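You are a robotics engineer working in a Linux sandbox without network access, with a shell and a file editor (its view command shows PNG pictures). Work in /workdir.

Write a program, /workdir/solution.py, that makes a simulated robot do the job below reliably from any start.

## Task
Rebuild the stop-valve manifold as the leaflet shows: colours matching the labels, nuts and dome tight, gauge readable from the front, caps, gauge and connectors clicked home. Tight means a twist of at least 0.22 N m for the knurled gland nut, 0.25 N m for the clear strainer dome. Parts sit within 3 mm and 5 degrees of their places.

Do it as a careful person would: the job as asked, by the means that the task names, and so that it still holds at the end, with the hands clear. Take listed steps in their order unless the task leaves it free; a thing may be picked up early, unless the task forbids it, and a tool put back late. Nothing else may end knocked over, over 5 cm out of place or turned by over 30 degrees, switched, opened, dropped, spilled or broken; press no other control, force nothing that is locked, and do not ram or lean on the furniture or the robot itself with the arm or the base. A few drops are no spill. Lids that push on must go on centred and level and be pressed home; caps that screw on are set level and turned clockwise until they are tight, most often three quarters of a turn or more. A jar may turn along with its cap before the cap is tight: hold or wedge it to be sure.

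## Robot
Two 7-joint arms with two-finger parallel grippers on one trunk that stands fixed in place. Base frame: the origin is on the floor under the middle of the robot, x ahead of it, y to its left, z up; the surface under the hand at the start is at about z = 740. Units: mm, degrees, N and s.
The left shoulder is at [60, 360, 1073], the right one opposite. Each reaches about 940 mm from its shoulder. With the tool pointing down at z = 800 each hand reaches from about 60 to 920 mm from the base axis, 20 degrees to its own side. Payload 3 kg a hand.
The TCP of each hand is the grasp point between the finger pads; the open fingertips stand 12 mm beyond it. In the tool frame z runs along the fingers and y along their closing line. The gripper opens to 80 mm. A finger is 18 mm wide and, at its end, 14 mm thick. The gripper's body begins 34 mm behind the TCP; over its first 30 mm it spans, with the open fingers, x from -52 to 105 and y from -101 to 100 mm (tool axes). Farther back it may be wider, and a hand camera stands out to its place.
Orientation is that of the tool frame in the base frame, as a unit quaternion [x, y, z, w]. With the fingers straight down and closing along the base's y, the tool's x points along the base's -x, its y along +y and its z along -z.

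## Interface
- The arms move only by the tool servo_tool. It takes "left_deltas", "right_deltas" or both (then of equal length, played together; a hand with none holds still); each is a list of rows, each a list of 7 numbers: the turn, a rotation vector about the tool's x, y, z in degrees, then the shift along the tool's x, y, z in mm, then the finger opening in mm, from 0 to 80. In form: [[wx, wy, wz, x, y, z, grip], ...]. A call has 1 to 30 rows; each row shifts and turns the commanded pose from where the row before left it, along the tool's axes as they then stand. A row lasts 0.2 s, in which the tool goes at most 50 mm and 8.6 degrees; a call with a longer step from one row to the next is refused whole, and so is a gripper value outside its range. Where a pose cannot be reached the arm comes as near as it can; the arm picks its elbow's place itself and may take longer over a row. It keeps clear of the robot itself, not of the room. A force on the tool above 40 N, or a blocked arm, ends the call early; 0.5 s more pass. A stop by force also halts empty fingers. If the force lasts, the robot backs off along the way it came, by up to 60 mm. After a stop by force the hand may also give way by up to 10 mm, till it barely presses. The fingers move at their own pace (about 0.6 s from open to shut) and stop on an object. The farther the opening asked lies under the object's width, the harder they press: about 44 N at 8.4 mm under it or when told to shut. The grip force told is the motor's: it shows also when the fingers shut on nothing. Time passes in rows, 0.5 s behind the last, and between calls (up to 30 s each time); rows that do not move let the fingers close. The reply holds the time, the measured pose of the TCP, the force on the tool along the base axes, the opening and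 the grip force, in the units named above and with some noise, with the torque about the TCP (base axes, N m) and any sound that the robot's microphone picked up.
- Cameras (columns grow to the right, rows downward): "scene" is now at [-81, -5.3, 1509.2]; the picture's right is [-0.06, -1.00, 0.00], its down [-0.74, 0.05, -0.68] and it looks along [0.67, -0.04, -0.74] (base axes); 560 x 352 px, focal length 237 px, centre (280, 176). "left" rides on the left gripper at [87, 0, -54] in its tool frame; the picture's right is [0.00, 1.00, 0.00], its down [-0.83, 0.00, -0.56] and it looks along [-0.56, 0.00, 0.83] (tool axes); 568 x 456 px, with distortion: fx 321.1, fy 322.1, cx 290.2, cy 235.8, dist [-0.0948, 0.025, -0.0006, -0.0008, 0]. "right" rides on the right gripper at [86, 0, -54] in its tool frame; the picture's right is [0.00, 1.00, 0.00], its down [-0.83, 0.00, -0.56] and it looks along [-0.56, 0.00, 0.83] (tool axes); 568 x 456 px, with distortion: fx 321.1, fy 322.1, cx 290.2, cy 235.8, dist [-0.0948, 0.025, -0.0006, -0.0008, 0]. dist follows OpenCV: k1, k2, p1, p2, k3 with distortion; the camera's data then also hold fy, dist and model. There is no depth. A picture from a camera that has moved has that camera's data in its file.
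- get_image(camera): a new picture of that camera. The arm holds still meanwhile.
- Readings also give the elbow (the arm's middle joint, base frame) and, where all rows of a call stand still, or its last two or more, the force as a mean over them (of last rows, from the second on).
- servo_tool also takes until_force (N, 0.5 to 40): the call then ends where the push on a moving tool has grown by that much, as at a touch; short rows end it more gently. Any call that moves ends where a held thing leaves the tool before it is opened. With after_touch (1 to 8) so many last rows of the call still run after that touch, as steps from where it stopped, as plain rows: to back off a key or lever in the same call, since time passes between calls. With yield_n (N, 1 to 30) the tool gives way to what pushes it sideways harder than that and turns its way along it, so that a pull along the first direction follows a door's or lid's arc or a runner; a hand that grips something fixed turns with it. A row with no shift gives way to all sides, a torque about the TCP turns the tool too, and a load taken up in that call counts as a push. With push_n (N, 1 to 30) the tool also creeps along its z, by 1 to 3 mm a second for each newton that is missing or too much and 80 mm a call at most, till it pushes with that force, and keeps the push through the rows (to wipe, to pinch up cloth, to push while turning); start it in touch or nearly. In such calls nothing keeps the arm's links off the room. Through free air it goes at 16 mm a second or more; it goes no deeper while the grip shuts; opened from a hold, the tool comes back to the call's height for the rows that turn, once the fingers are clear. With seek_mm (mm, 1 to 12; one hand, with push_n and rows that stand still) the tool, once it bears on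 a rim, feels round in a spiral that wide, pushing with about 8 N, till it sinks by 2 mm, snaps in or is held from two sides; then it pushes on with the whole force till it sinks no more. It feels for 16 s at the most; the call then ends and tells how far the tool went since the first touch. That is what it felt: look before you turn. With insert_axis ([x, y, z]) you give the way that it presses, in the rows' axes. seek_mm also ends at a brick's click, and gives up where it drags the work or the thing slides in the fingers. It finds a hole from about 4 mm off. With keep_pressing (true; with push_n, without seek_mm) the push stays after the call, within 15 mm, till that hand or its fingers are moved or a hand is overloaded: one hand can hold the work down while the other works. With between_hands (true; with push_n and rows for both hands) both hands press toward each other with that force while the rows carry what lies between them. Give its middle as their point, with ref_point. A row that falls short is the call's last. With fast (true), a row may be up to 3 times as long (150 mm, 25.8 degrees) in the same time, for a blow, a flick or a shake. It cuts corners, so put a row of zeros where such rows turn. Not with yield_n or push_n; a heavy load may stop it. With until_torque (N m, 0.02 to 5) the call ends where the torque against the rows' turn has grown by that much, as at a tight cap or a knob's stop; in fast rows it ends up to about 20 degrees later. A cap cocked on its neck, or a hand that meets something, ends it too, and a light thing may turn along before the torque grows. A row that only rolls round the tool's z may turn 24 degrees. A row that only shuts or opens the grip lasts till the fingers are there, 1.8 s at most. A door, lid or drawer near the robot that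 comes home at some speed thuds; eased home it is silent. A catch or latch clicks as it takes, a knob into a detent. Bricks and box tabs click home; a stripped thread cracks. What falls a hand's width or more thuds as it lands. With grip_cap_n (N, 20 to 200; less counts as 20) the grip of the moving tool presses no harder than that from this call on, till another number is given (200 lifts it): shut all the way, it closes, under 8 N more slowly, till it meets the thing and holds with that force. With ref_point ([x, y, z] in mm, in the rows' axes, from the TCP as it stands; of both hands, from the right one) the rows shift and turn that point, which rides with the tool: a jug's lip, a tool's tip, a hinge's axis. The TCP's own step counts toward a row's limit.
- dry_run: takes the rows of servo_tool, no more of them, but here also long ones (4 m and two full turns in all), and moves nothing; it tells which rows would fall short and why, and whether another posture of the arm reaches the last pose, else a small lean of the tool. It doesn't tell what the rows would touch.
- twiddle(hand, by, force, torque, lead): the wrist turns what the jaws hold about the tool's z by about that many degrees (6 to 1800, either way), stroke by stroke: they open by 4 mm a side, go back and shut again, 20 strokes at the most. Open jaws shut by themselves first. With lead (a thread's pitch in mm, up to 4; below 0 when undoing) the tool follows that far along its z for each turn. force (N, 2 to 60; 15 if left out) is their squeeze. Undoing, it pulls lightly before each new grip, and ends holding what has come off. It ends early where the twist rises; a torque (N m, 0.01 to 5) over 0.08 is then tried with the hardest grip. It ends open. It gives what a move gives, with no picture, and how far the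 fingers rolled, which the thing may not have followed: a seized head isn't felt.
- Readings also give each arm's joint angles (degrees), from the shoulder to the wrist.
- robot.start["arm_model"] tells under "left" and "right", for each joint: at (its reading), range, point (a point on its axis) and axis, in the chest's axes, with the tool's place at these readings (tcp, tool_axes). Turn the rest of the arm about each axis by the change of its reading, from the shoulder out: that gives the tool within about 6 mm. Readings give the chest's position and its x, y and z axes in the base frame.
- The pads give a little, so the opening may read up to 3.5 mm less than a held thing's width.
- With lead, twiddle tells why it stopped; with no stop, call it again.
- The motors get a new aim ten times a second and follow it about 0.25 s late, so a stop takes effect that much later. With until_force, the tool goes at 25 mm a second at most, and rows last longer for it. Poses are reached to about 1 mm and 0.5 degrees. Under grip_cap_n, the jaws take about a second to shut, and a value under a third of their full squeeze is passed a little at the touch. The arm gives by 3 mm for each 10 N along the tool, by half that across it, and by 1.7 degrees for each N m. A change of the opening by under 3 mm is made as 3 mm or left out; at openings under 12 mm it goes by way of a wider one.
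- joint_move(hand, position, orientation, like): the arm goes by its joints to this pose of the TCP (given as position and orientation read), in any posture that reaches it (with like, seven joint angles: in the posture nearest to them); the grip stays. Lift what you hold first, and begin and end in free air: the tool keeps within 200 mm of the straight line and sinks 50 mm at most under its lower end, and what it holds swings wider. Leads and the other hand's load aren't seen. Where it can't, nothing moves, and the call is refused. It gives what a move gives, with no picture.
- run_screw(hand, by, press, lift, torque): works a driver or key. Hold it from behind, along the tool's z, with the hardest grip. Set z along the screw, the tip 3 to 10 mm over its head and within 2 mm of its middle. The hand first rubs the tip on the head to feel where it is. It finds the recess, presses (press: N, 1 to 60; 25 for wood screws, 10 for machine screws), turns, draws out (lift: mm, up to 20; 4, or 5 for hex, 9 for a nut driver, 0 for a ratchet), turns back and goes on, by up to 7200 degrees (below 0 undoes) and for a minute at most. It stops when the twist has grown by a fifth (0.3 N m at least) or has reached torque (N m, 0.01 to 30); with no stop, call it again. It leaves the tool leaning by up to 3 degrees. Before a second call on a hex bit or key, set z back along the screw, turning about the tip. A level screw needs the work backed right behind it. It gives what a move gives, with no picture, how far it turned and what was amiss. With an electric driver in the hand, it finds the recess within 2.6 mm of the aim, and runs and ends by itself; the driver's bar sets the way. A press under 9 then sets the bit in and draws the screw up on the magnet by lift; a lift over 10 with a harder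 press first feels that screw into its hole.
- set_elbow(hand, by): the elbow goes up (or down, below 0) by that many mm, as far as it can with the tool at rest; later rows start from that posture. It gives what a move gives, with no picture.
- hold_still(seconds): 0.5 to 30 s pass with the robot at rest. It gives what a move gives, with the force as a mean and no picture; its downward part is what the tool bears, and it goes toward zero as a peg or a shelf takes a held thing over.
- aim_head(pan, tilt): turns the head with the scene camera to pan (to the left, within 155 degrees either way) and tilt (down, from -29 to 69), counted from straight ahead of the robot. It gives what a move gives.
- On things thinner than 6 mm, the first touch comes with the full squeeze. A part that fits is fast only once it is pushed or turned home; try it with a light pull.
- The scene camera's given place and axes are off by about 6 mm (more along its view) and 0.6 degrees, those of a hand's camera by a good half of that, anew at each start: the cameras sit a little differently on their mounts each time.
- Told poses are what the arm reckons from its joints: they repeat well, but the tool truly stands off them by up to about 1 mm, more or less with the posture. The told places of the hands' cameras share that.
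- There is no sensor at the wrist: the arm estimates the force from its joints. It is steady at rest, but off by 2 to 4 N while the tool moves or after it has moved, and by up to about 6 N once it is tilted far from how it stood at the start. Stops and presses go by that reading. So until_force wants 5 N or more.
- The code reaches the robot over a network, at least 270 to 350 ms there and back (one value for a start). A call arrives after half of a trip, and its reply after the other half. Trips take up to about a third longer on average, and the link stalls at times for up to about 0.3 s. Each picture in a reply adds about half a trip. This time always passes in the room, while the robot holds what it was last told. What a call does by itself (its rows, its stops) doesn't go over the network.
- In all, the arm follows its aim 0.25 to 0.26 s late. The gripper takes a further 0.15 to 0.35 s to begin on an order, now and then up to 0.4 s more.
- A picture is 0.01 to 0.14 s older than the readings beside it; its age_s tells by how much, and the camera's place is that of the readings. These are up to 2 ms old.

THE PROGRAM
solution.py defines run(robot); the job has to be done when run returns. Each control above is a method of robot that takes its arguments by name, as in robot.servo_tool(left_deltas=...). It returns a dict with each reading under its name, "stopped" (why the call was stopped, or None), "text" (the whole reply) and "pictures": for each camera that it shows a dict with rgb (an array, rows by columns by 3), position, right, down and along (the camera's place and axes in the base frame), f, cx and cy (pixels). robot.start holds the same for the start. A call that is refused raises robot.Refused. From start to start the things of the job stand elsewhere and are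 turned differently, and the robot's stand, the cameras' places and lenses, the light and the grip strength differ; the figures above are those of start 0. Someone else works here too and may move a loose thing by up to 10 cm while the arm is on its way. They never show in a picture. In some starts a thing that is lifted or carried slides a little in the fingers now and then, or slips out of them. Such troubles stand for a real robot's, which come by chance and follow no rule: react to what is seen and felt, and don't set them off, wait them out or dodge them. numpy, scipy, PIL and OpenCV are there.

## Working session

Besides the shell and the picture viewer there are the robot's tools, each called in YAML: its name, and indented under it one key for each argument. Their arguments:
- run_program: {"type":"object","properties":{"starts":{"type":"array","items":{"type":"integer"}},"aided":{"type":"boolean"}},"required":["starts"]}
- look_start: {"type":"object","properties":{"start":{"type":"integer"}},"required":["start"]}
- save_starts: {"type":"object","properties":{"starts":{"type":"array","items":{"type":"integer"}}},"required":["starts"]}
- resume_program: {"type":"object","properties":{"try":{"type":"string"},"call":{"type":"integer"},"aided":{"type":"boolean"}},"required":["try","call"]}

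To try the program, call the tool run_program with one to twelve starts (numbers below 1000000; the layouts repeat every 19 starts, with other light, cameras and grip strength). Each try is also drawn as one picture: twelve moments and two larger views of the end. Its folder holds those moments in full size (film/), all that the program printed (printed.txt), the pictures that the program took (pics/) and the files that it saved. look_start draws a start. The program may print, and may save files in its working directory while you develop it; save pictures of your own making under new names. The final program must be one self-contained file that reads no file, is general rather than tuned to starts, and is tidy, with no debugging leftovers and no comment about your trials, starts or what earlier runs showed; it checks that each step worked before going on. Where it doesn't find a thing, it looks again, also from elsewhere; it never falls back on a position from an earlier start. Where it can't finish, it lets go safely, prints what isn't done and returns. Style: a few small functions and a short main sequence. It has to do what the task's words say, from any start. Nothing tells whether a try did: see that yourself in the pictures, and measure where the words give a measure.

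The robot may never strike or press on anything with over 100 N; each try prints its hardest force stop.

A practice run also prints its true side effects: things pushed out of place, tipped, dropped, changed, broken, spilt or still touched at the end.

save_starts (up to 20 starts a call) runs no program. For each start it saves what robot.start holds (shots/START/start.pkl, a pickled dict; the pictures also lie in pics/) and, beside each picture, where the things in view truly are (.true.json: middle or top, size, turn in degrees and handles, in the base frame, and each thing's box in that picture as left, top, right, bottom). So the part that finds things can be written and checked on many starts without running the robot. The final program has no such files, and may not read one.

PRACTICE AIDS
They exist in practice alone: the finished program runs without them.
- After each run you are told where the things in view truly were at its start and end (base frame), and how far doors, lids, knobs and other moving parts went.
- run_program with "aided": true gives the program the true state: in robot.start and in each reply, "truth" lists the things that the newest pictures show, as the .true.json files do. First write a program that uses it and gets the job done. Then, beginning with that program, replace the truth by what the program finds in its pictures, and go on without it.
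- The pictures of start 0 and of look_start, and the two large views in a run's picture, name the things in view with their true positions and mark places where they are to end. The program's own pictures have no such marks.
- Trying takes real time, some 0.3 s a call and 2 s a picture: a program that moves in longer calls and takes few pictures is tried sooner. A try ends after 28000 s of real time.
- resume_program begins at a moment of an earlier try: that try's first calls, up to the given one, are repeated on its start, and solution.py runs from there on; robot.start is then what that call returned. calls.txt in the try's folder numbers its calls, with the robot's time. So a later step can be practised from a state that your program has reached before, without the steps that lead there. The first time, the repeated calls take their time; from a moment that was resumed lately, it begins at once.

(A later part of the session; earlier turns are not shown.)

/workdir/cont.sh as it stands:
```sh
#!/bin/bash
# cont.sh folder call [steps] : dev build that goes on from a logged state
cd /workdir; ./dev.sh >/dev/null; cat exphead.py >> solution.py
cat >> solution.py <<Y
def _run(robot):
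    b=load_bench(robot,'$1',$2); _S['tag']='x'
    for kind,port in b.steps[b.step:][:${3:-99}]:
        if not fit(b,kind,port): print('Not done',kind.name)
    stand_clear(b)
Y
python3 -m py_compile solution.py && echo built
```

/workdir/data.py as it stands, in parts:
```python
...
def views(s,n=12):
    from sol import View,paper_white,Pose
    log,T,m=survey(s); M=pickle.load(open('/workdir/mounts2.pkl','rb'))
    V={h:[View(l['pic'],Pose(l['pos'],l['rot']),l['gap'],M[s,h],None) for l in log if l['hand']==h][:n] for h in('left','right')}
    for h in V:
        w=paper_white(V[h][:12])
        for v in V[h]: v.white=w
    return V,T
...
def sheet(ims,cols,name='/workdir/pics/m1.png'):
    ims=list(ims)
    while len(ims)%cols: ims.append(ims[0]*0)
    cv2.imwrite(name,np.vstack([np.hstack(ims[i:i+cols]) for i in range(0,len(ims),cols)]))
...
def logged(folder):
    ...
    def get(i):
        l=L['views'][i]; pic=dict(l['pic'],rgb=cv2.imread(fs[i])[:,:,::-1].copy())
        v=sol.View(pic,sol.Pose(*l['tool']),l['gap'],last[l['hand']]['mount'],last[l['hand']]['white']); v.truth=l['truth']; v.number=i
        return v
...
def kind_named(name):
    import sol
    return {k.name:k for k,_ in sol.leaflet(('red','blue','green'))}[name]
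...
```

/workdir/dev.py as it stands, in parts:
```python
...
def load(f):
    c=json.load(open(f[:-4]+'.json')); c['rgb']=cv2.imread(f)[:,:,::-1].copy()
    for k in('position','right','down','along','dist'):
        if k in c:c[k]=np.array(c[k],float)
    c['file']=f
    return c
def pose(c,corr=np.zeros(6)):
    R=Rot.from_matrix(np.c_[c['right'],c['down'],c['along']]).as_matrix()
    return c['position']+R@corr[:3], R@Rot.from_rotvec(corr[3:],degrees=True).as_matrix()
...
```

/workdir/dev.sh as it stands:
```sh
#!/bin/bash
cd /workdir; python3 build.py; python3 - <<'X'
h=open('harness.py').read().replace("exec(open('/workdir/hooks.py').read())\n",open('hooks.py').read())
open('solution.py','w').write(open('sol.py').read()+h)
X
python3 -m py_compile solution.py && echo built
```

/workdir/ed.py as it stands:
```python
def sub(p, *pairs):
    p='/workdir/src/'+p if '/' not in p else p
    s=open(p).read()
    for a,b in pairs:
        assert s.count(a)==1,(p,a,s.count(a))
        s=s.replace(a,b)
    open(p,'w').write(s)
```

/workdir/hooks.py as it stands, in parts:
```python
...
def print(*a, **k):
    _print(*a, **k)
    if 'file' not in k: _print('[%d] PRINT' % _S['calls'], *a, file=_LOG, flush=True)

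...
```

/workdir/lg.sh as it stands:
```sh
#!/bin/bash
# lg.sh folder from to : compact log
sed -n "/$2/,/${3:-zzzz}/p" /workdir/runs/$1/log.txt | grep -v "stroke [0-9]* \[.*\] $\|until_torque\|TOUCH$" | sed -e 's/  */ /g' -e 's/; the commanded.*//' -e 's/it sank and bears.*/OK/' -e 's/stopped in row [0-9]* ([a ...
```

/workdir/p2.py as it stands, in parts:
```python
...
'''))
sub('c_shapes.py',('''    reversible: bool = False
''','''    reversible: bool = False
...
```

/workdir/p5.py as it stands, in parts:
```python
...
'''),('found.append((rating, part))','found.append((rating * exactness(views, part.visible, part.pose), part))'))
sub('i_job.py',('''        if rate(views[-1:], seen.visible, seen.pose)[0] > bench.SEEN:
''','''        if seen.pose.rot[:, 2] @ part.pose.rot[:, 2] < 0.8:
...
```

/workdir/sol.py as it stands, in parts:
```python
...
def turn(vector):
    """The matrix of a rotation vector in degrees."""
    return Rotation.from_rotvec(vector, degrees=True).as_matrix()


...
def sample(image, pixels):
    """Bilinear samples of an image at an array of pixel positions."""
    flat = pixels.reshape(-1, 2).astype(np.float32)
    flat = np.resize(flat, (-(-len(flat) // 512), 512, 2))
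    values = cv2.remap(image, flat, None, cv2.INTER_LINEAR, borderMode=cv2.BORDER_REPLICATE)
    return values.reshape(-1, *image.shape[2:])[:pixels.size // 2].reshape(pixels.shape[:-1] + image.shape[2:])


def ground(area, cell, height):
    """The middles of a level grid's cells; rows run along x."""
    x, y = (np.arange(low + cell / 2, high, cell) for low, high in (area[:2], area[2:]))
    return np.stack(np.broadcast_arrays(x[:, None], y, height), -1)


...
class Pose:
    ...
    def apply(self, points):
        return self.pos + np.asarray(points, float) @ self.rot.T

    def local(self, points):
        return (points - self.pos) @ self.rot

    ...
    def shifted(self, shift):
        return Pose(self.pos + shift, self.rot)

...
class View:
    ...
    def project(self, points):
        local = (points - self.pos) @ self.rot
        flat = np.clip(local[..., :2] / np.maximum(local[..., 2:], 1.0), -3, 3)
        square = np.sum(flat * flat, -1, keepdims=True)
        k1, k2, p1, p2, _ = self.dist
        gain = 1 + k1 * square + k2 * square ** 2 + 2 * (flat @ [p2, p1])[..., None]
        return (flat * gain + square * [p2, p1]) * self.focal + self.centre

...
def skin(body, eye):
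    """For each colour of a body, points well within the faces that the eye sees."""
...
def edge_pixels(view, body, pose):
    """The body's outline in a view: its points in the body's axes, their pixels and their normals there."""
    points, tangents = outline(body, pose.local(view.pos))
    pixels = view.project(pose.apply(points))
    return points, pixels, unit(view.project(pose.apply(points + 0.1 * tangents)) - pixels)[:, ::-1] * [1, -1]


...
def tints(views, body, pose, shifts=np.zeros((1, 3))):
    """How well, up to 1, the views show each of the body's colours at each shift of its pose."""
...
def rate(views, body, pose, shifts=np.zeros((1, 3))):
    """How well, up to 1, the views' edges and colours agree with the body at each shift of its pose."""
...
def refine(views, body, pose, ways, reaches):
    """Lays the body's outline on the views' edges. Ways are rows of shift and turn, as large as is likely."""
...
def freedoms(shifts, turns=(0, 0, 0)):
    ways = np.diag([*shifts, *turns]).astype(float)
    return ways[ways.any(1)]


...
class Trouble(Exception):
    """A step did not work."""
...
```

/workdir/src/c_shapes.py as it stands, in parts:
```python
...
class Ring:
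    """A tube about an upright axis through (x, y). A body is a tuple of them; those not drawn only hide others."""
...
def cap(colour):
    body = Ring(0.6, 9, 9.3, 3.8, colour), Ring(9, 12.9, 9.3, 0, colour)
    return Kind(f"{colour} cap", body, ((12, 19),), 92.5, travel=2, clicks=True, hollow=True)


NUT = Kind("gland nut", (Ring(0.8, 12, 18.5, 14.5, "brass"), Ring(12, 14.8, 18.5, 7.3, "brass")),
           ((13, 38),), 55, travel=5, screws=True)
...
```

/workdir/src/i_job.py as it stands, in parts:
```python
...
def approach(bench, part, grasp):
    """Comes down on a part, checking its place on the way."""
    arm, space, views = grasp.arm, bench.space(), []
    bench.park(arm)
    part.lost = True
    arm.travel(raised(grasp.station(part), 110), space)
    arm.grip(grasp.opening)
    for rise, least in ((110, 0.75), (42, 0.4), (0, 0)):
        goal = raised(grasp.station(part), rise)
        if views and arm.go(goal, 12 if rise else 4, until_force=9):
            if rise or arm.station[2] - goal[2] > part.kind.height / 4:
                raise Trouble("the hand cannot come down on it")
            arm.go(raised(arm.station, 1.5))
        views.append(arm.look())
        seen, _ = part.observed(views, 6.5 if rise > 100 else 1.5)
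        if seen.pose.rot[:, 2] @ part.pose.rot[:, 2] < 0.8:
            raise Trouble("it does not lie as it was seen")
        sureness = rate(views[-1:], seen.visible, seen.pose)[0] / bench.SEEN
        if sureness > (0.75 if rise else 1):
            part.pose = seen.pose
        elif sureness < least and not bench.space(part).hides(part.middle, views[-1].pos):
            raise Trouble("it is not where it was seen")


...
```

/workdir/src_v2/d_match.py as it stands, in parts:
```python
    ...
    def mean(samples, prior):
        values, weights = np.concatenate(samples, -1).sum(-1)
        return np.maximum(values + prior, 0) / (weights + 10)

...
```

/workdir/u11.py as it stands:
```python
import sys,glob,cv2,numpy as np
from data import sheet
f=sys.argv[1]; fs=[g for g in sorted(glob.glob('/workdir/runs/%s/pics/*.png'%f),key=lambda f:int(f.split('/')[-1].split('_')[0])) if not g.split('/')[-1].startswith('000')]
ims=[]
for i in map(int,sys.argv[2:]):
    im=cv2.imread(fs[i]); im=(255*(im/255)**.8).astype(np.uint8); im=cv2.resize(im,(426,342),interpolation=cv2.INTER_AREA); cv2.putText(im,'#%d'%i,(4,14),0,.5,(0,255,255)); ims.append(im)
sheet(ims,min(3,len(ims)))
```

View /workdir/pics/m1.png

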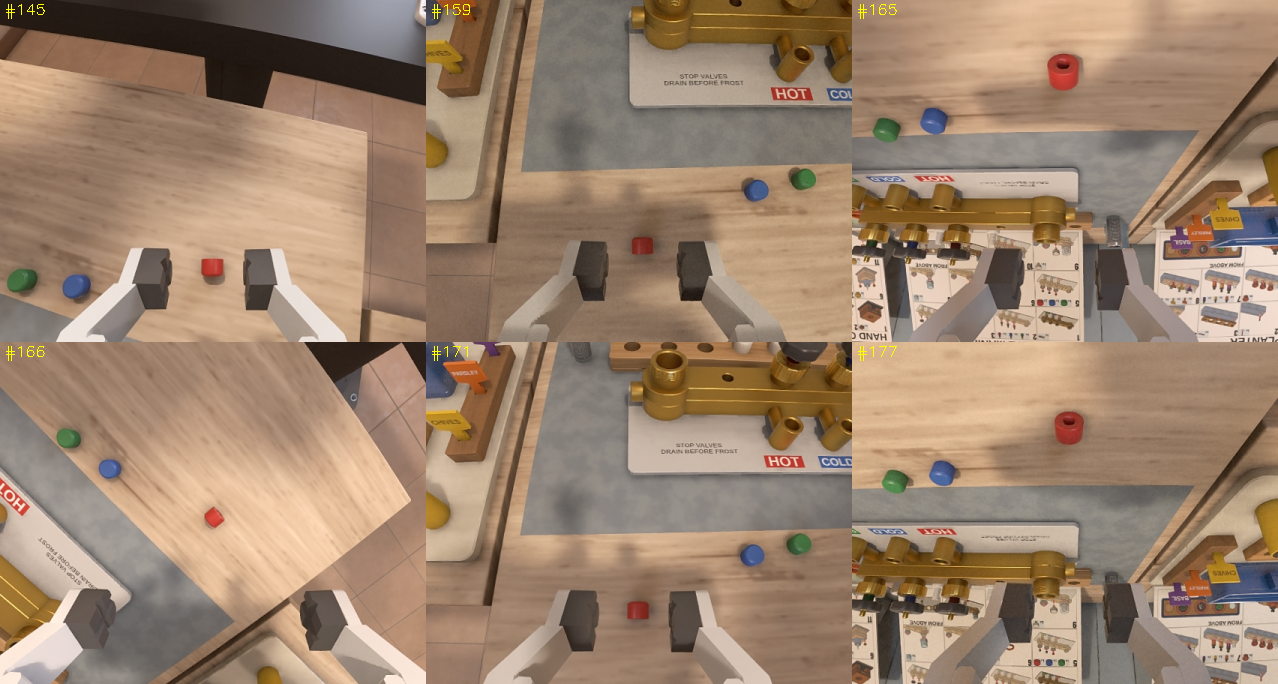

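```bash
cd /workdir && cat t56.py; cat > u26.py <<'E'
from t56 import *
f='082_start407'; L,get=logged(f)
kind=kind_named('red cap')
for e in L['events']:
    if e['what']=='observe' and e['kind']=='red cap' and e['views'][-1] in (145,159,165,171,177):
        v=[get(i) for i in e['views']]; p=Pose(*e['pose'])
        pts,pix,nor=edge_pixels(v[0],kind.body,p)
        print(e['views'],p.pos,p.rot[:,2].round(2),'rate',rate(v,kind.body,p),'tints',tints(v,kind.body,p).ravel(),'n',len(pts),'mask',sample(v[0].mask,pix).mean(), 'pix',pix.mean(0))
        for c,s in skin(kind.body,p.local(v[0].pos)).items(): print('   ',c,len(s),np.median(sample(v[0].shades,v[0].project(p.apply(s))),0))
E
python3 u26.py
```

```text
from data import *; from sol import *
import sol,time
def bench_at(folder,name):
    D=pickle.load(open('runs/%s/%s'%(folder,name),'rb')); b=Bench.__new__(Bench)
    b.loose=[Part(kind_named(n),Pose(p,q),l) for n,p,q,l in D['loose']]; b.fitted=tuple(Ring(*x) for x in D['fitted']); b.manifold=Pose(*D['manifold']); b.scenery=D['scenery'].astype(np.float32); return b
if __name__=='__main__':
  L,get=logged('056_start9'); b=bench_at('056_start9','find163.pkl'); b.SEEN=0.05
  for e in [e for e in L['events'] if e['what']=='find' and e['kind']=='dome'][1::2]:
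    vs=[get(i) for i in e['views']]; t=time.time()
    for p in b.find(DOME,Focus(vs),fallen(DOME),4): print('%.2f'%rate(best_views(vs,p.middle),p.visible,p.pose)[0],p.middle.round(),round(p.pose.lean),round(heading(p.pose.rot[:,2])))
    print(time.time()-t)
[145] [463.05368651  52.35014673 749.88308202] [ 0.97  0.22 -0.08] rate [0.] tints [0.41854164] n 56 mask 1.0 pix [281.98824417 360.0169521 ]
    red 5 [ 1.1179208  -0.16570544 -0.8307661 ]
[159] [468.13691283  53.41808291 749.1800038 ] [-1.    0.02 -0.02] rate [0.] tints [0.47803348] n 77 mask 1.0 pix [288.40823897 330.45808329]
    red 5 [ 0.97239494 -0.14261392 -1.1811965 ]
[165] [458.3029849   52.64994319 748.8508237 ] [ 1.   -0.02  0.01] rate [0.6624386] tints [0.66501987] n 56 mask 1.0 pix [280.3742559   96.04308298]
    red 29 [ 1.0298789  -0.14533699 -0.8525332 ]
[171] [470.97895308  53.02225475 748.87223168] [-1.    0.02  0.03] rate [0.12204818] tints [0.48339406] n 91 mask 1.0 pix [282.23799816 361.30099643]
    red 5 [ 1.0303729  -0.15480013 -1.0979239 ]
[177] [458.57733712  53.23677517 749.65664899] [ 1.   -0.02  0.03] rate [0.66665397] tints [0.69345033] n 59 mask 1.0 pix [288.83220793 114.80295571]
    red 29 [ 0.9909653  -0.13807672 -0.90486085]
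```

```bash
cd /workdir && cat > u27.py <<'E'
from t56 import *
from data import sheet
f='082_start407'; L,get=logged(f)
kind=kind_named('red cap'); ims=[]
for i,pos in ((145,(466.6,52.7,749.3)),(159,(465.9,52.8,749.)),(171,(466.2,52.3,749.1))):
    v=get(i)
    for yaw in (0,180):
        rot=turn([0,0,yaw])@turn([0,90,0]); p=Pose(np.array(pos)-rot@kind.middle,rot)
        sh=ground((-6.5,6.5,-6.5,6.5),1.0,0).reshape(-1,3); r=rate([v],kind.body,p,sh); print(i,yaw,r.max(),sh[r.argmax()])
        q=p.shifted(sh[r.argmax()])
        q2=refine([v],kind.body,q,freedoms((8,8,0),(8,8,8)),(3,2,1.5)); print('  refined',q2.apply(kind.middle),q2.rot[:,2].round(2),rate([v],kind.body,q2))
        c=v.project(np.array(pos)).astype(int); im=cv2.resize(v.rgb[c[1]-25:c[1]+25,c[0]-25:c[0]+25,::-1],None,fx=8,fy=8,interpolation=cv2.INTER_CUBIC)
        for col,pp in (((0,255,0),q),((255,0,0),q2)):
            for x in edge_pixels(v,kind.body,pp)[1]: cv2.circle(im,tuple(((x-c+25+.5)*8).astype(int)),2,col,-1)
        ims.append(im)
sheet(ims,3)
E
python3 u27.py
```

```text
145 0 0.1082512311951015 [ 5. -6.  0.]
  refined [471.3496676   46.3122093  749.36658153] [ 1.   -0.01 -0.05] [0.]
145 180 0.08344239221608757 [-5. -3.  0.]
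  refined [462.31053675  51.95935242 749.25565411] [-0.98 -0.21  0.03] [0.2025292]
159 0 0.26218229910374247 [5. 1. 0.]
  refined [468.52617708  53.43464843 749.204395  ] [ 0.99 -0.01 -0.17] [0.]
159 180 0.13601012366854384 [-5.  1.  0.]
  refined [461.10876618  53.46043323 749.00782713] [-1.   -0.02 -0.01] [0.]
171 0 0.09604226822809106 [ 4. -2.  0.]
  refined [467.66758234  52.94069059 749.17230761] [ 1.   -0.05 -0.06] [0.]
171 180 0.33688306643268434 [-6.  1.  0.]
  refined [460.86493197  53.1144277  749.11773183] [-1.    0.02 -0.01] [0.02728592]
```

View /workdir/pics/m1.png

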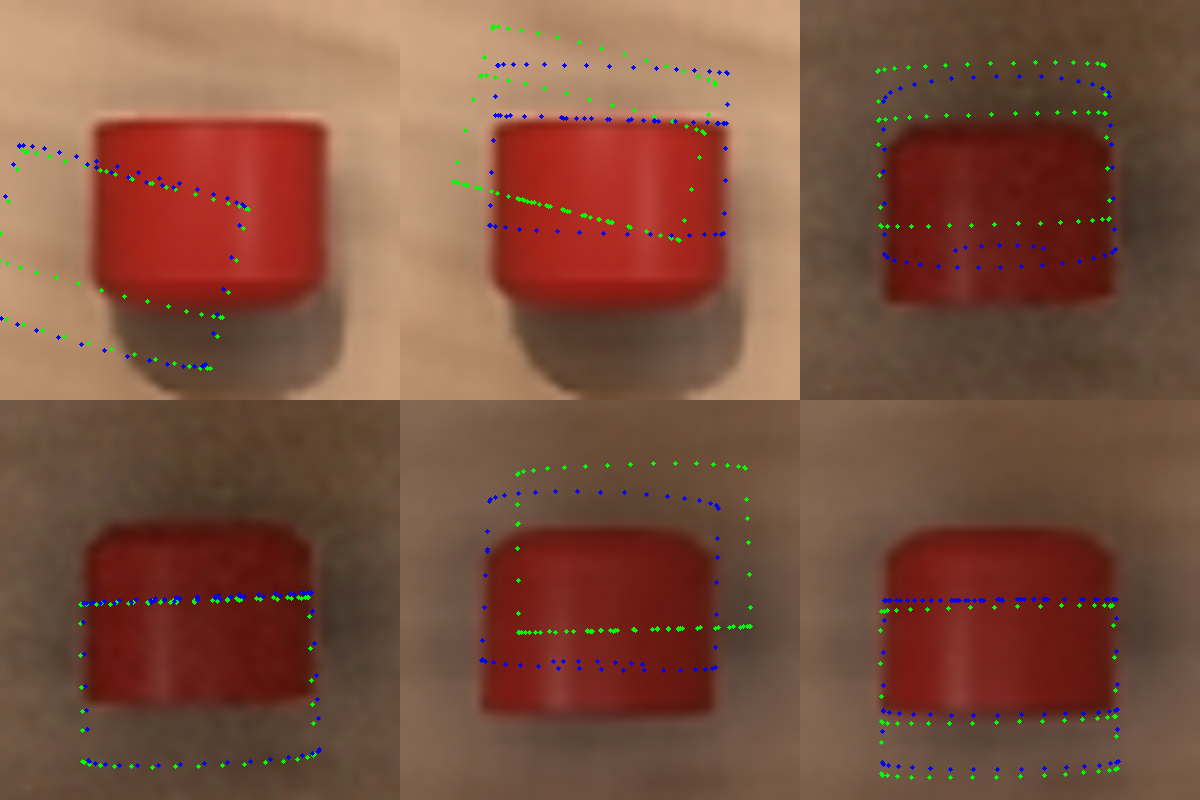

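```bash
cd /workdir && cat > u28.py <<'E'
from t56 import *
from data import sheet
np.set_printoptions(precision=2,suppress=True,linewidth=200)
f='082_start407'; L,get=logged(f)
kind=kind_named('red cap'); ims=[]
for i,pos in ((159,(465.9,52.8,749.)),):
    v=get(i)
    for yaw in (0,180):
        rot=turn([0,0,yaw])@turn([0,90,0]); p=Pose(np.array(pos)-rot@kind.middle,rot)
        sh=np.array([(x,1,0) for x in np.arange(-6,6.1,0.5)]); print(rate([v],kind.body,p,sh))
        pts,pix,nor=edge_pixels(v,kind.body,p.shifted((0,1,0)))
        d=np.c_[nor[:,0]**2-nor[:,1]**2,2*nor.prod(1)]
        print(np.c_[pts,pix,nor,np.sum(sample(v.edges,pix)*d,-1)][::3])
E
python3 u28.py
```

```text
[0.   0.   0.   0.   0.   0.   0.   0.   0.   0.   0.   0.   0.   0.   0.   0.   0.05 0.16 0.2  0.23 0.24 0.25 0.26 0.26 0.2 ]
[[  0.     9.3    0.6  273.71 336.69   0.69   0.72  -0.45]
 [ -5.17   7.73   0.6  275.83 336.97   0.04  -1.     0.06]
 [ -8.59   3.56   0.6  282.35 337.02  -0.01  -1.     0.62]
 [ -9.12  -1.81   0.6  291.02 336.79  -0.04  -1.     0.71]
 [ -6.58  -6.58   0.6  298.58 336.37  -0.08  -1.     0.75]
 [ -1.81  -9.12   0.6  302.32 335.93  -0.29  -0.96  -0.57]
 [  9.12   1.81   9.   285.1  323.02   0.03   1.    -0.35]
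 [  6.58   6.58   9.   277.97 323.23   0.03   1.    -0.29]
 [  1.81   9.12   9.   273.87 323.36   0.03   1.    -0.99]
 [ -3.56   8.59   9.   274.32 323.36  -0.02  -1.    -0.99]
 [ -7.73   5.17   9.   279.49 323.22  -0.03  -1.    -0.21]
 [ -9.3    0.     9.   287.71 322.98  -0.03  -1.    -0.16]
 [ -7.73  -5.17   9.   295.94 322.72  -0.03  -1.    -0.33]
 [ -3.56  -8.59   9.   301.13 322.55  -0.04  -1.    -0.96]
 [  1.81  -9.12   9.   301.62 322.52   0.03   1.    -0.97]
 [  6.58  -6.58   9.   297.55 322.64   0.03   1.    -0.41]
 [  9.12  -1.81   9.   290.45 322.86   0.03   1.     0.01]
 [  2.69   2.69   9.   283.68 323.08   0.03   1.    -0.03]
 [ -1.45   3.51   9.   282.31 323.12  -0.03  -1.    -0.52]
 [ -3.8    0.     9.   287.73 322.97  -0.03  -1.    -0.16]
 [ -1.45  -3.51   9.   293.16 322.79  -0.03  -1.    -0.49]
 [  2.69  -2.69   9.   291.83 322.83   0.03   1.    -0.27]
 [ -0.38  -9.29   4.6  302.27 329.46  -1.     0.04   0.97]
 [ -0.42   9.29   4.6  273.58 330.34  -1.     0.02   0.98]
 [  9.12   1.81   9.   285.1  323.02   0.03   1.    -0.35]
 [  6.58   6.58   9.   277.97 323.23   0.03   1.    -0.29]
 [  1.81   9.12   9.   273.87 323.36   0.03   1.    -0.99]
 [ -3.56   8.59   9.   274.32 323.36  -0.02  -1.    -0.99]
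 [ -7.73   5.17   9.   279.49 323.22  -0.03  -1.    -0.21]
 [ -9.3    0.     9.   287.71 322.98  -0.03  -1.    -0.16]
 [ -7.73  -5.17   9.   295.94 322.72  -0.03  -1.    -0.33]
 [ -3.56  -8.59   9.   301.13 322.55  -0.04  -1.    -0.96]
 [  1.81  -9.12   9.   301.62 322.52   0.03   1.    -0.97]
 [  6.58  -6.58   9.   297.55 322.64   0.03   1.    -0.41]
 [  9.12  -1.81   9.   290.45 322.86   0.03   1.     0.01]
 [ -3.56   8.59  12.9  274.21 317.14  -0.07  -1.     0.12]
 [ -7.73   5.17  12.9  279.35 316.88  -0.04  -1.     0.96]
 [ -9.3    0.    12.9  287.54 316.59  -0.03  -1.     0.97]
 [ -7.73  -5.17  12.9  295.74 316.39  -0.02  -1.     0.96]
 [ -3.56  -8.59  12.9  300.91 316.34   0.01  -1.     0.21]
 [ -0.38  -9.29  10.5  301.93 320.15  -1.     0.04   0.94]]
[0.06 0.12 0.14 0.12 0.08 0.01 0.   0.   0.   0.   0.   0.01 0.01 0.   0.   0.   0.   0.   0.   0.   0.   0.   0.   0.   0.  ]
[[  1.81   9.12   0.6  301.44 317.39  -0.09  -1.    -0.21]
 [ -3.56   8.59   0.6  300.94 317.29  -0.01   1.     0.12]
 [ -7.73   5.17   0.6  295.77 317.36   0.02   1.     0.94]
 [ -9.3    0.     0.6  287.57 317.57   0.03   1.     0.92]
 [ -7.73  -5.17   0.6  279.38 317.85   0.04   1.     0.94]
 [ -3.56  -8.59   0.6  274.22 318.1    0.07   1.    -0.09]
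 [  1.81  -9.12   0.6  273.77 318.23   0.03  -1.    -0.42]
 [ -3.56   8.59   9.   301.42 330.73   0.1    0.99  -0.97]
 [ -7.73   5.17   9.   296.21 331.08   0.05   1.    -0.03]
 [ -9.3    0.     9.   287.94 331.4    0.03   1.    -0.08]
 [ -7.73  -5.17   9.   279.67 331.58   0.01   1.    -0.57]
 [ -3.56  -8.59   9.   274.47 331.56  -0.04   1.    -0.98]
 [ -0.42  -9.29   2.1  273.4  320.54   1.    -0.02   0.91]
 [ -0.38   9.29   2.1  301.92 319.68   1.    -0.04   0.86]
 [  0.     9.3    9.   302.3  330.56   0.5   -0.86  -0.46]
 [ -5.17   7.73   9.   300.16 330.84   0.07   1.    -0.88]
 [ -8.59   3.56   9.   293.66 331.19   0.04   1.    -0.17]
 [ -9.12  -1.81   9.   285.02 331.48   0.02   1.    -0.75]
 [ -6.58  -6.58   9.   277.48 331.6    0.     1.    -0.68]
 [ -1.81  -9.12   9.   273.76 331.51  -0.14   0.99  -0.95]
 [ -1.81   9.12  12.9  302.36 336.89   0.31   0.95  -0.  ]
 [ -6.58   6.58  12.9  298.62 337.36   0.08   1.     0.97]
 [ -9.12   1.81  12.9  291.05 337.79   0.04   1.     0.91]
 [ -8.59  -3.56  12.9  282.37 338.02   0.01   1.     0.91]
 [ -5.17  -7.73  12.9  275.85 337.95  -0.04   1.     0.7 ]
 [ -0.    -9.3   12.9  273.72 337.65  -0.72  -0.7   -0.7 ]]
```

```bash
cd /workdir && rm -rf src_082 && cp -r src src_082 && python3 - <<'E'
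from ed import sub
sub('c_shapes.py',
 ('''    body = Ring(0.6, 9, 9.3, 3.8, colour), Ring(9, 12.9, 9.3, 0, colour)''','''    body = Ring(0.6, 12.9, 9.3, 3.8, colour), Ring(9, 12.9, 4.1, 0, colour)'''),
 ('''(Ring(0.8, 12, 18.5, 14.5, "brass"), Ring(12, 14.8, 18.5, 7.3, "brass"))''','''(Ring(0.8, 14.8, 18.5, 14.5, "brass"), Ring(12, 14.8, 14.9, 7.3, "brass"))'''))
sub('i_job.py',
 ('''        if seen.pose.rot[:, 2] @ part.pose.rot[:, 2] < 0.8:
            raise Trouble("it does not lie as it was seen")
        sureness = rate(views[-1:], seen.visible, seen.pose)[0] / bench.SEEN
''','''        sureness = rate(views[-1:], seen.visible, seen.pose)[0] / bench.SEEN
        if seen.pose.rot[:, 2] @ part.pose.rot[:, 2] < 0.8:
            part.pose, part.lost = seen.pose, sureness < 1
            raise Trouble("it does not lie as it was seen")
'''))
E
python3 build.py; python3 u27.py; python3 u28.py | head -1; cat u15.py u23.py u24.py
```

```text
145 0 0.18397292559020073 [0. 0. 0.]
  refined [465.60601755  52.8551819  749.3601323 ] [ 0.97  0.22 -0.05] [0.46828223]
145 180 0.1999567240099924 [0. 2. 0.]
  refined [466.13292858  52.92825143 749.24364605] [-0.97 -0.23  0.05] [0.50354418]
159 0 0.3315775432862324 [-1.  1.  0.]
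  refined [465.21835375  53.47538136 749.01051189] [ 1.   -0.01 -0.01] [0.32972839]
159 180 0.30899934937249746 [0. 1. 0.]
  refined [465.8168682   53.45491528 749.00462023] [-1.    0.01 -0.  ] [0.33594267]
171 0 0.32700559369529764 [-2.  1.  0.]
  refined [463.91008667  53.18148986 749.13627876] [ 1.   -0.02 -0.03] [0.47509367]
171 180 0.3224528818057755 [-1.  1.  0.]
  refined [464.4894884   53.15221777 749.06470137] [-1.    0.02  0.03] [0.52191896]
[0.   0.   0.   0.   0.   0.   0.   0.12 0.23 0.3  0.33 0.33 0.28 0.21 0.13 0.09 0.06 0.01 0.   0.   0.   0.   0.   0.   0.  ]
"""survey offline on logged runs: all found? margins"""
from t56 import *
import sys
from multiprocessing import Pool
cv2.setNumThreads(1)
def one(f):
    L,get=logged(f); vs=[get(i) for i in range(24)]; S=pickle.load(open('runs/%s/states.pkl'%f,'rb')); D=S[min(S)]
    b=Bench.__new__(Bench); b.loose=[]; b.fitted=(); b.scenery=painted([]); b.first_parts=b.first_views=[]; b.manifold=Pose(*D['manifold']); focus=Focus(vs)
    kinds=[kind_named(n) for n,_ in D['steps']]; out=[]; worst=0
    for kind in dict.fromkeys(kinds):
        n=kinds.count(kind); found=b.find(kind,focus,[standing(kind)],n+1); b.loose+=found[:n]
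        old=[p for nm,p,*_ in D['loose'] if nm==kind.name]
        if len(found)<n or any(min(norm(p.pose.pos-o) for o in old)>2 or p.pose.lean>1 for p in found[:n]): out.append('DIFF '+kind.name)
        sc=[rate(best_views(vs,p.middle),p.visible,p.pose)[0]*exactness(best_views(vs,p.middle),p.visible,p.pose) for p in found]
        r=[rate(best_views(vs,p.middle),p.visible,p.pose)[0] for p in found]
        if len(found)>n and sc[n]>.5*sc[n-1]: out.append('%s %.2f/%.2f (r %.2f/%.2f) at %s'%(kind.name,sc[n-1],sc[n],r[n-1],r[n],found[n].middle.round()))

    return f+' '+'; '.join(out)
fs=[f[5:] for a in sys.argv[1:] for f in sorted(glob.glob('runs/'+a)) if glob.glob(f+'/states.pkl')]
with Pool(2) as p:
    for r in p.imap(one,fs): print(r,flush=True)
"""dump all candidates of the logged searches that have a truth"""
from t56 import *
import os,sys
from multiprocessing import Pool
cv2.setNumThreads(1)
def one(job):
    f,n=job; L,get=logged(f); e=[e for e in L['events'] if e['what']=='find'][n]; kind=kind_named(e['kind'])
    name='find%d.pkl'%(max(e['views'])+1)
    if not os.path.exists('runs/%s/%s'%(f,name)): return None
    b=bench_at(f,name); S=pickle.load(open('runs/%s/states.pkl'%f,'rb')); b.first_parts=[Part(kind_named(n),Pose(p,q),l) for n,p,q,l,*_ in S[min(S)]['loose']]; b.first_views=[get(i) for i in range(24)]
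    vs=[get(i) for i in e['views']]; F=Focus(vs,e['area'],b.first_views*int(os.environ.get('DIFF',0))); space=b.space(); span=20.5 if kind.tall else 4.5
    T=[t_ for v in vs for t_ in v.truth if kind.name.split()[-1] in t_['name'] and not('dome' in t_['name'] and kind.name=='strainer')]
    floors=cv2.erode(space.things,disc(4)),np.maximum(cv2.dilate(space.heights,disc(16)),TABLE); C=[]
    for poses in fallen(kind):
        for pose in F.proposals(Part(kind,poses[0]).visible,poses,8,floors):
            p=Part(kind,pose,square=False); v=best_views(vs,p.middle); p,r=p.observed(v,span,(5,3,2,1.5))
            if r>0.1:
                c=min(T,key=lambda t:norm(t['centre']-p.middle),default=None)
                C.append(dict(at=p.middle,lean=p.pose.lean,r=r,tint=tints(v,p.visible,p.pose).min(),supp=b.supported(p,space),foreign=b.foreign(p,r),exact=exactness(v,p.visible,p.pose),d=norm(c['centre']-p.middle) if c else np.nan,tl=c['tilt'] if c else np.nan))
    return dict(f=f,n=n,kind=kind.name,views=e['views'],area=e['area'],C=C)
if __name__=='__main__':
    jobs=[]
    for f in sorted(sum((glob.glob('runs/'+a) for a in sys.argv[2:]),[])):
        f=f[5:]
        try: L,_=logged(f); assert os.path.exists('runs/%s/states.pkl'%f)
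        except Exception: continue
        seen={}
        for n,e in enumerate([e for e in L['events'] if e['what']=='find']):
            key=(e['kind'],tuple(np.round(np.array(e['area'])/8))); seen[key]=seen.get(key,0)+1
            if max(e['views'])>23 and seen[key]<=2: jobs.append((f,n))
    print(len(jobs),flush=True)
    with Pool(2,maxtasksperchild=8) as p: R=[r for r in p.imap(one,jobs) if r]
    pickle.dump(R,open(sys.argv[1],'wb')); print('done',len(R))
import pickle,numpy as np,sys
R=pickle.load(open(sys.argv[1],'rb'))
def pick(r,seen=.2,tint=.07):
    C=[c for c in r['C'] if c['r']>seen and c['tint']>tint and c['supp'] and not c['foreign']]
    return max(C,key=lambda c:c['r']*c['exact'],default=None)
def good(r,c):
    dl=abs(c['tl']-c['lean'])
    if r['kind'] in('strainer','handwheel','sealing ring'): dl=min(dl,abs(180-c['tl']-c['lean']))
    return c['d']<7 and dl<16
if __name__=='__main__':
  for seen,tint in((.2,.07),(.2,.03),(.17,.07),(.15,.07),(.15,.03)):
    n=dict(ok=0,bad=0,none=0,unk=0)
    for r in R:
        c=pick(r,seen,tint); n['none' if c is None else 'unk' if np.isnan(c['d']) else 'ok' if good(r,c) else 'bad']+=1
    print(seen,tint,n)
  def s(c): return '%s L%.0f r%.2f t%.2f e%.2f %s%s d%.0f tl%.0f'%(c['at'].round().astype(int),c['lean'],c['r'],c['tint'],c['exact'],'' if c['supp'] else 'UNSUP ','FOR' if c['foreign'] else '',c['d'],c['tl'])
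  for r in R:
    c=pick(r)
    if c is None or not np.isnan(c['d']) and not good(r,c):
        g=max([c for c in r['C'] if c['d']<7 and c['supp']],key=lambda c:c['r']*c['exact'],default=None); lo=pick(r,.15,.03)
        print(r['f'][:3]+'_'+r['f'].split('start')[1],r['kind'],r['n'],len(r['views']),'PICK '+s(c) if c else 'NONE'+(' low: '+s(lo) if lo and lo is not g else ''),'| true',s(g) if g else '-')
```

```bash
cd /workdir && ls -d runs/*/states.pkl | cut -d/ -f2 | tr '\n' ' '; time timeout 560 python3 u15.py '082_*' '078_*' '07[0-7]_*' 2>&1 | tail -50
```

```text
049_start1 049_start17 049_start2 049_start4 049_start5 049_start6 056_start10 056_start12 056_start14 056_start15 056_start16 056_start9 057_start9 058_start104 058_start123 058_start142 058_start161 058_start18 058_start207 059_start209 059_start210 059_start211 059_start212 059_start213 059_start214 060_start215 060_start216 060_start217 060_start219 060_start220 062_start217 063_start217 064_start219 065_start215 066_start215 067_start217 068_start303 068_start304 068_start305 068_start306 068_start307 068_start308 071_start304 073_start304 074_start304 075_start309 075_start310 075_start311 075_start312 075_start313 075_start314 076_start315 076_start316 076_start317 076_start318 076_start319 076_start320 077_start316 078_start401 078_start402 078_start403 078_start404 078_start405 078_start406 079_start404 080_start404 081_start404 082_start407 082_start408 082_start409 082_start410 082_start411 082_start407 
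082_start408 
082_start409 
082_start410 
082_start411 
078_start401 
078_start402 
078_start403 
078_start404 
078_start405 
078_start406 
multiprocessing.pool.RemoteTraceback: 
"""
Traceback (most recent call last):
  File "/workdir/u15.py", line 7, in one
    L,get=logged(f); vs=[get(i) for i in range(24)]; S=pickle.load(open('runs/%s/states.pkl'%f,'rb')); D=S[min(S)]
          ~~~~~~^^^
  File "/workdir/data.py", line 51, in logged
    assert len(fs)==len(L['views']),(len(fs),len(L['views']))
           ^^^^^^^^^^^^^^^^^^^^^^^^
AssertionError: (18, 17)
"""

The above exception was the direct cause of the following exception:

Traceback (most recent call last):
  File "/workdir/u15.py", line 21, in <module>
    for r in p.imap(one,fs): print(r,flush=True)
             ~~~~~~^^^^^^^^
AssertionError: (18, 17)
real	2m27.962s
user	4m50.392s
sys	0m0.777s
```

```bash
cd /workdir && time timeout 570 python3 u15.py '075_*' '076_*' '068_*' '059_*' '060_*' 2>&1 | tail -40; python3 - <<'E'
import pickle
S=pickle.load(open('/workdir/runs/082_start407/states.pkl','rb')); print([k for k in S if 500<k<700])
E
./cont.sh 082_start407 547 1; cat exphead.py
```

```text
075_start309 
075_start310 
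075_start311 
075_start312 
075_start313 
075_start314 
076_start315 
076_start316 
076_start317 
076_start318 
076_start319 
076_start320 
068_start303 
068_start304 
068_start305 
068_start306 
068_start307 
068_start308 
059_start209 
059_start210 
059_start211 
059_start212 
059_start213 
059_start214 
060_start215 
060_start216 
060_start217 
060_start219 
060_start220 
[502, 514, 547, 564, 590, 610, 632, 648, 664, 684]
built

np.set_printoptions(precision=2, suppress=True, linewidth=200)
import re as _re, time as _time
class R:
    def __init__(s, r): s._r = r; s.start = r.start; s.Refused = r.Refused; s.quiet = False
    def __getattr__(s, name):
        def f(**k):
            t = _time.time(); r = getattr(s._r, name)(**k); s.last = r; s.F = r.get('right_force', getattr(s, '__dict__').get('F'))
            h = k.get('hand') or k.get('camera') or ('left' if 'left_deltas' in k else 'right')
            if name != 'get_image' and not s.quiet:
                extra = [l for l in r['text'].split('\n') if any(w in l for w in ('heard', 'stopped', 'rolled', 'first touch', 'seek', 'felt'))]
                rot = Rotation.from_quat(r[h + '_orientation']).as_matrix()
                print('%.0fs/%.0f' % (r['clock'], _time.time() - t), name[:5], {a: b for a, b in k.items() if 'deltas' not in a and a not in ('hand', 'insert_axis')}, np.array(r[h + '_position']), 'yaw %.0f' % (heading(rot[:, 1]) - 90), 'F', np.array(r[h + '_force']), 'Tz', r[h + '_ft_torque'][2], 'gap', r[h + '_finger_gap'], r[h + '_grip_force'], ' | '.join(extra).replace('the force on the tool changed by as much as was asked', 'TOUCH')[:130])
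            return r
        return f
    def truth(s, hand, *words):
        r = s.get_image(camera=hand)
        print('   truth', [(t['name'][-12:], list(map(float, t['centre'])), t.get('tilt'), t.get('yaw')) for t in r.get('truth', []) if any(w in t['name'] for w in words)])
def variant():
    n = int(open('/workdir/variant.txt').read()); open('/workdir/variant.txt', 'w').write(str(n + 1)); print('variant', n); return n
import pickle as _pk
def load_bench(r, folder, call):
    """The bench as it was at the last take_stock up to a call."""
    b = Bench(r); S = _pk.load(open('/workdir/runs/%s/states.pkl' % folder, 'rb')); D = S[max(c for c in S if c <= call)]
    kinds = {k.name: k for k, _ in leaflet(('red', 'blue', 'green'))}
    for a, l in zip(b.arms, D['arms']):
        a.mount, a.white, a.shunned, a.goal = l['mount'], l['white'], l['shunned'], l['goal']; a.opening = l['opening'] if call in S else 0.0 if r.start[a.hand + '_grip_force'] > 10 else float(round(a.gap))
    b.loose = [Part(kinds[n], Pose(p, q), l, sq, se) for n, p, q, l, sq, se in D['loose']]; b.fitted = tuple(Ring(*x) for x in D['fitted'])
    sc, bare = _pk.load(open('/workdir/runs/%s/scenery.pkl' % folder, 'rb'))
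    b.manifold = Pose(*D['manifold']); b.scenery = sc.astype(np.float32); b.bare = np.unpackbits(bare)[:sc.size].reshape(sc.shape) > 0; b.shifted = D['shifted']
    b.steps = [(kinds[n], p) for n, p in D['steps']]; b.step = D['step']
    b.first_parts = [Part(kinds[n], Pose(p, q), l) for n, p, q, l, _, _ in S[min(S)]['loose']]
    import glob as _g
    L = _pk.load(open('/workdir/runs/%s/views.pkl' % folder, 'rb'))['views'][:24]; A = {a.hand: a for a in b.arms}
    fs = [f for f in sorted(_g.glob('/workdir/runs/%s/pics/*.png' % folder), key=lambda f: int(f.split('/')[-1].split('_')[0])) if not f.split('/')[-1].startswith('000')]
    b.first_views = [View(dict(l['pic'], rgb=cv2.imread(f)[:, :, ::-1].copy()), Pose(*l['tool']), l['gap'], A[l['hand']].mount, A[l['hand']].white) for l, f in zip(L, fs)]
    return b
real	6m21.345s
user	12m13.569s
sys	0m1.153s
```

resume_program:
  try: "082_start407"
  call: 547
  aided: true

```text
start 407: the program ran to its end; ended at 2023 s after 444 calls; force stops 0; side effects: manifold red cap on the floor; picture: runs/083_start407/film.png
truly, at the start (base frame, mm): red valve cartridge middle [745.0, 157.0, 767.0], turned 176.0 degrees; black handwheel middle [521.0, -256.0, 746.0], turned 15.0 degrees; blue valve cartridge middle [940.0, 176.0, 767.0], turned -68.0 degrees; black handwheel middle [561.0, -343.0, 746.0], turned -35.0 degrees; green valve cartridge middle [848.0, 1.0, 767.0], turned 9.0 degrees; black handwheel middle [640.0, -374.0, 746.0], turned -105.0 degrees; orange sealing ring middle [789.0, -365.0, 744.0], turned -69.0 degrees; gauze strainer middle [806.0, 129.0, 768.0], turned -81.0 degrees; knurled gland nut middle [552.0, 92.0, 747.0], turned -118.0 degrees; red index cap middle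 [541.0, -5.0, 747.0], turned -9.0 degrees; white hose connector middle [793.0, -92.0, 771.0], turned -92.0 degrees; knurled gland nut middle [652.0, 144.0, 747.0], turned -80.0 degrees; blue index cap middle [511.0, -55.0, 747.0], turned -78.0 degrees; white hose connector middle [792.0, -142.0, 771.0], turned -92.0 degrees; knurled gland nut middle [712.0, 109.0, 747.0], turned -97.0 degrees; green index cap middle [521.0, -105.0, 747.0], turned -17.0 degrees
truly, at the end (base frame, mm): red valve cartridge middle [701.0, -112.0, 813.0], turned 94.0 degrees; black handwheel middle [701.0, -179.0, 826.0], turned 47.0 degrees; blue valve cartridge middle [700.0, -178.0, 813.0], turned -178.0 degrees; black handwheel middle [701.0, -245.0, 826.0], turned 0.0 degrees; green valve cartridge middle [700.0, -244.0, 813.0], turned -175.0 degrees; black handwheel middle [701.0, -112.0, 826.0], turned -89.0 degrees; orange sealing ring middle [789.0, -365.0, 744.0], turned -69.0 degrees; gauze strainer middle [806.0, 129.0, 768.0], turned -81.0 degrees; knurled gland nut middle [701.0, -112.0, 803.0], turned -162.0 degrees; white hose connector middle [793.0, -92.0, 771.0], turned -92.0 degrees; knurled gland nut middle [700.0, -178.0, 803.0], turned -157.0 degrees; white hose connector middle [792.0, -142.0, 771.0], turned -92.0 degrees; knurled gland nut middle [700.0, -244.0, 803.0], turned -149.0 degrees; green index cap middle [521.0, -105.0, 747.0], turned -17.0 degrees; clear strainer dome middle [869.0, 144.0, 767.0], turned -95.0 degrees; brass thumb nut middle [603.0, -507.0, 749.0], turned -90.0 degrees
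red cap: it slipped out of the fingers
red cap: none is seen where a hand can take it
red cap: none is seen where a hand can take it
red cap: none is seen where a hand can take it
red cap: none is seen where a hand can take it
red cap: none is seen where a hand can take it
red cap: none is seen where a hand can take it
Not done red cap
calls 444 clock 2023.0 real 435
```

```bash
cd /workdir && W=230 ./lg.sh 083_start407 "SEARCH" | head -40; python3 u11.py 083_start407 3 4 5 6 7 8
```

```text
[0] SEARCH red cap [471.11 50.09 747.4 ]
[6] untwist [38.2, -61.5, -56.3, 147.0, -47.5, 82.3, 11.1] [-29.8, -31.6, 0.4, 151.3, 0.2, 60.2, -29.8]
[14] cands 0.57 [466. 53. 750.] L91; 0.56 [467. 53. 750.] L91; 0.56 [466. 52. 747.] L0; 0.51 [466. 52. 746.] L6; 0.15 [ 605. -112. 757.] L107;
[14] FOUND [466.18 52.71 749.56] lean 91 err [-0.82 -1.29 0.56] #4
[14] truth [([467.0, 54.0, 749.0], 90), ([511.0, -55.0, 747.0], 0), ([521.0, -105.0, 747.0], 0)]
[14] PLAN red cap (0, 0) [459.94 51.09 749.67] lean 91 left yaw 15 tilt -55 h 12 c20 STAGE t=1231 cpu 5s J3 [61, 51]
[18] seen #5 [459.33 51.46 749.96] lean 93 spin -165 rate 0.47 last 0.47 err [-1.42 -1.01 0.6 ]
[20] seen #6 [459.38 51.55 751.02] lean 93 spin -165 rate 0.51 last 0.42 err [-1.36 -0.94 1.65]
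[22] seen #7 [459.33 51.71 751.64] lean 94 spin -166 rate 0.56 last 0.48 err [-1.42 -0.78 2.14]
[23] held [ 1.98 -0.05 16.9 ] [-39.8 0.23] gap 17.7 J [-119, -63, 135, 93, 61, 104, 5]
[25] {} [473.2 54.9 828.4] F [-3.3 1. -2. ] gap 0.0 : the held thing left the tool
[25] PRINT red cap: it slipped out of the fingers
[25] SEARCH red cap [473.15 50.83 816.96]
[26] {} [ 379.8 540.9 1059.8] F [-1.1 0.6 -1.4] gap 0.0 heard: thud
[42] cands 0.15 [ 614. -106. 754.] L104; 0.14 [614. -98. 754.] L103; 0.10 [ 521. -107. 747.] L7; 0.10 [613. -96. 748.] L0; 0.10 [613. -96. 751.] L0;
[97] cands 0.33 [612. -99. 751.] L51; 0.15 [541. 476. 765.] L97; 0.13 [ 933. -553. 767.] L81; 0.12 [552. 568. 750.] L0; 0.12 [ 911. -540. 789.] L7;
[97] NOT FOUND [473.15 50.83 816.96] lean 30 #36
[97] truth []
[97] PLAN none 0
[97] PRINT red cap: none is seen where a hand can take it
[97] SEARCH red cap [473.15 50.83 816.96]
[111] cands 0.13 [614. -97. 755.] L101; 0.12 [614. -96. 746.] L0; 0.12 [613. -97. 754.] L102; 0.10 [ 610. -108. 754.] L8; 0.06 [611. -86. 752.] L0;
[166] cands 0.23 [ 914. -538. 787.] L84; 0.23 [ 921. -543. 781.] L80; 0.23 [ 914. -536. 788.] L86; 0.21 [556. 551. 793.] L8; 0.19 [554. 549. 795.] L79;
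[166] NOT FOUND [473.15 50.83 816.96] lean 30 #65
[166] truth []
[166] PLAN none 0
[166] PRINT red cap: none is seen where a hand can take it
[166] SEARCH red cap [473.15 50.83 816.96]
[180] cands 0.15 [ 609. -100. 759.] L105; 0.11 [ 610. -102. 757.] L106; 0.11 [615. -97. 744.] L0; 0.11 [ 613. -104. 749.] L0; 0.11 [ 521. -106. 745.] L8;
[235] cands 0.14 [550. 583. 771.] L81; 0.12 [553. 569. 748.] L11; 0.12 [550. 566. 754.] L0; 0.11 [561. 557. 749.] L10; 0.10 [549. 482. 756.] L0;
[235] NOT FOUND [473.15 50.83 816.96] lean 30 #94
[235] truth []
[235] PLAN none 0
[235] PRINT red cap: none is seen where a hand can take it
[235] SEARCH red cap [473.15 50.83 816.96]
[249] cands 0.14 [615. -98. 754.] L101; 0.12 [614. -98. 753.] L102; 0.10 [478. 206. 745.] L91; 0.10 [609. 214. 756.] L112; 0.09 [612. -92. 752.] L12;
[304] cands 0.24 [ 912. -535. 788.] L86; 0.23 [ 914. -538. 787.] L87; 0.20 [557. 552. 792.] L8; 0.17 [555. 468. 794.] L0; 0.16 [556. 551. 794.] L0;
[304] NOT FOUND [473.15 50.83 816.96] lean 30 #123
[304] truth []
[304] PLAN none 0
```

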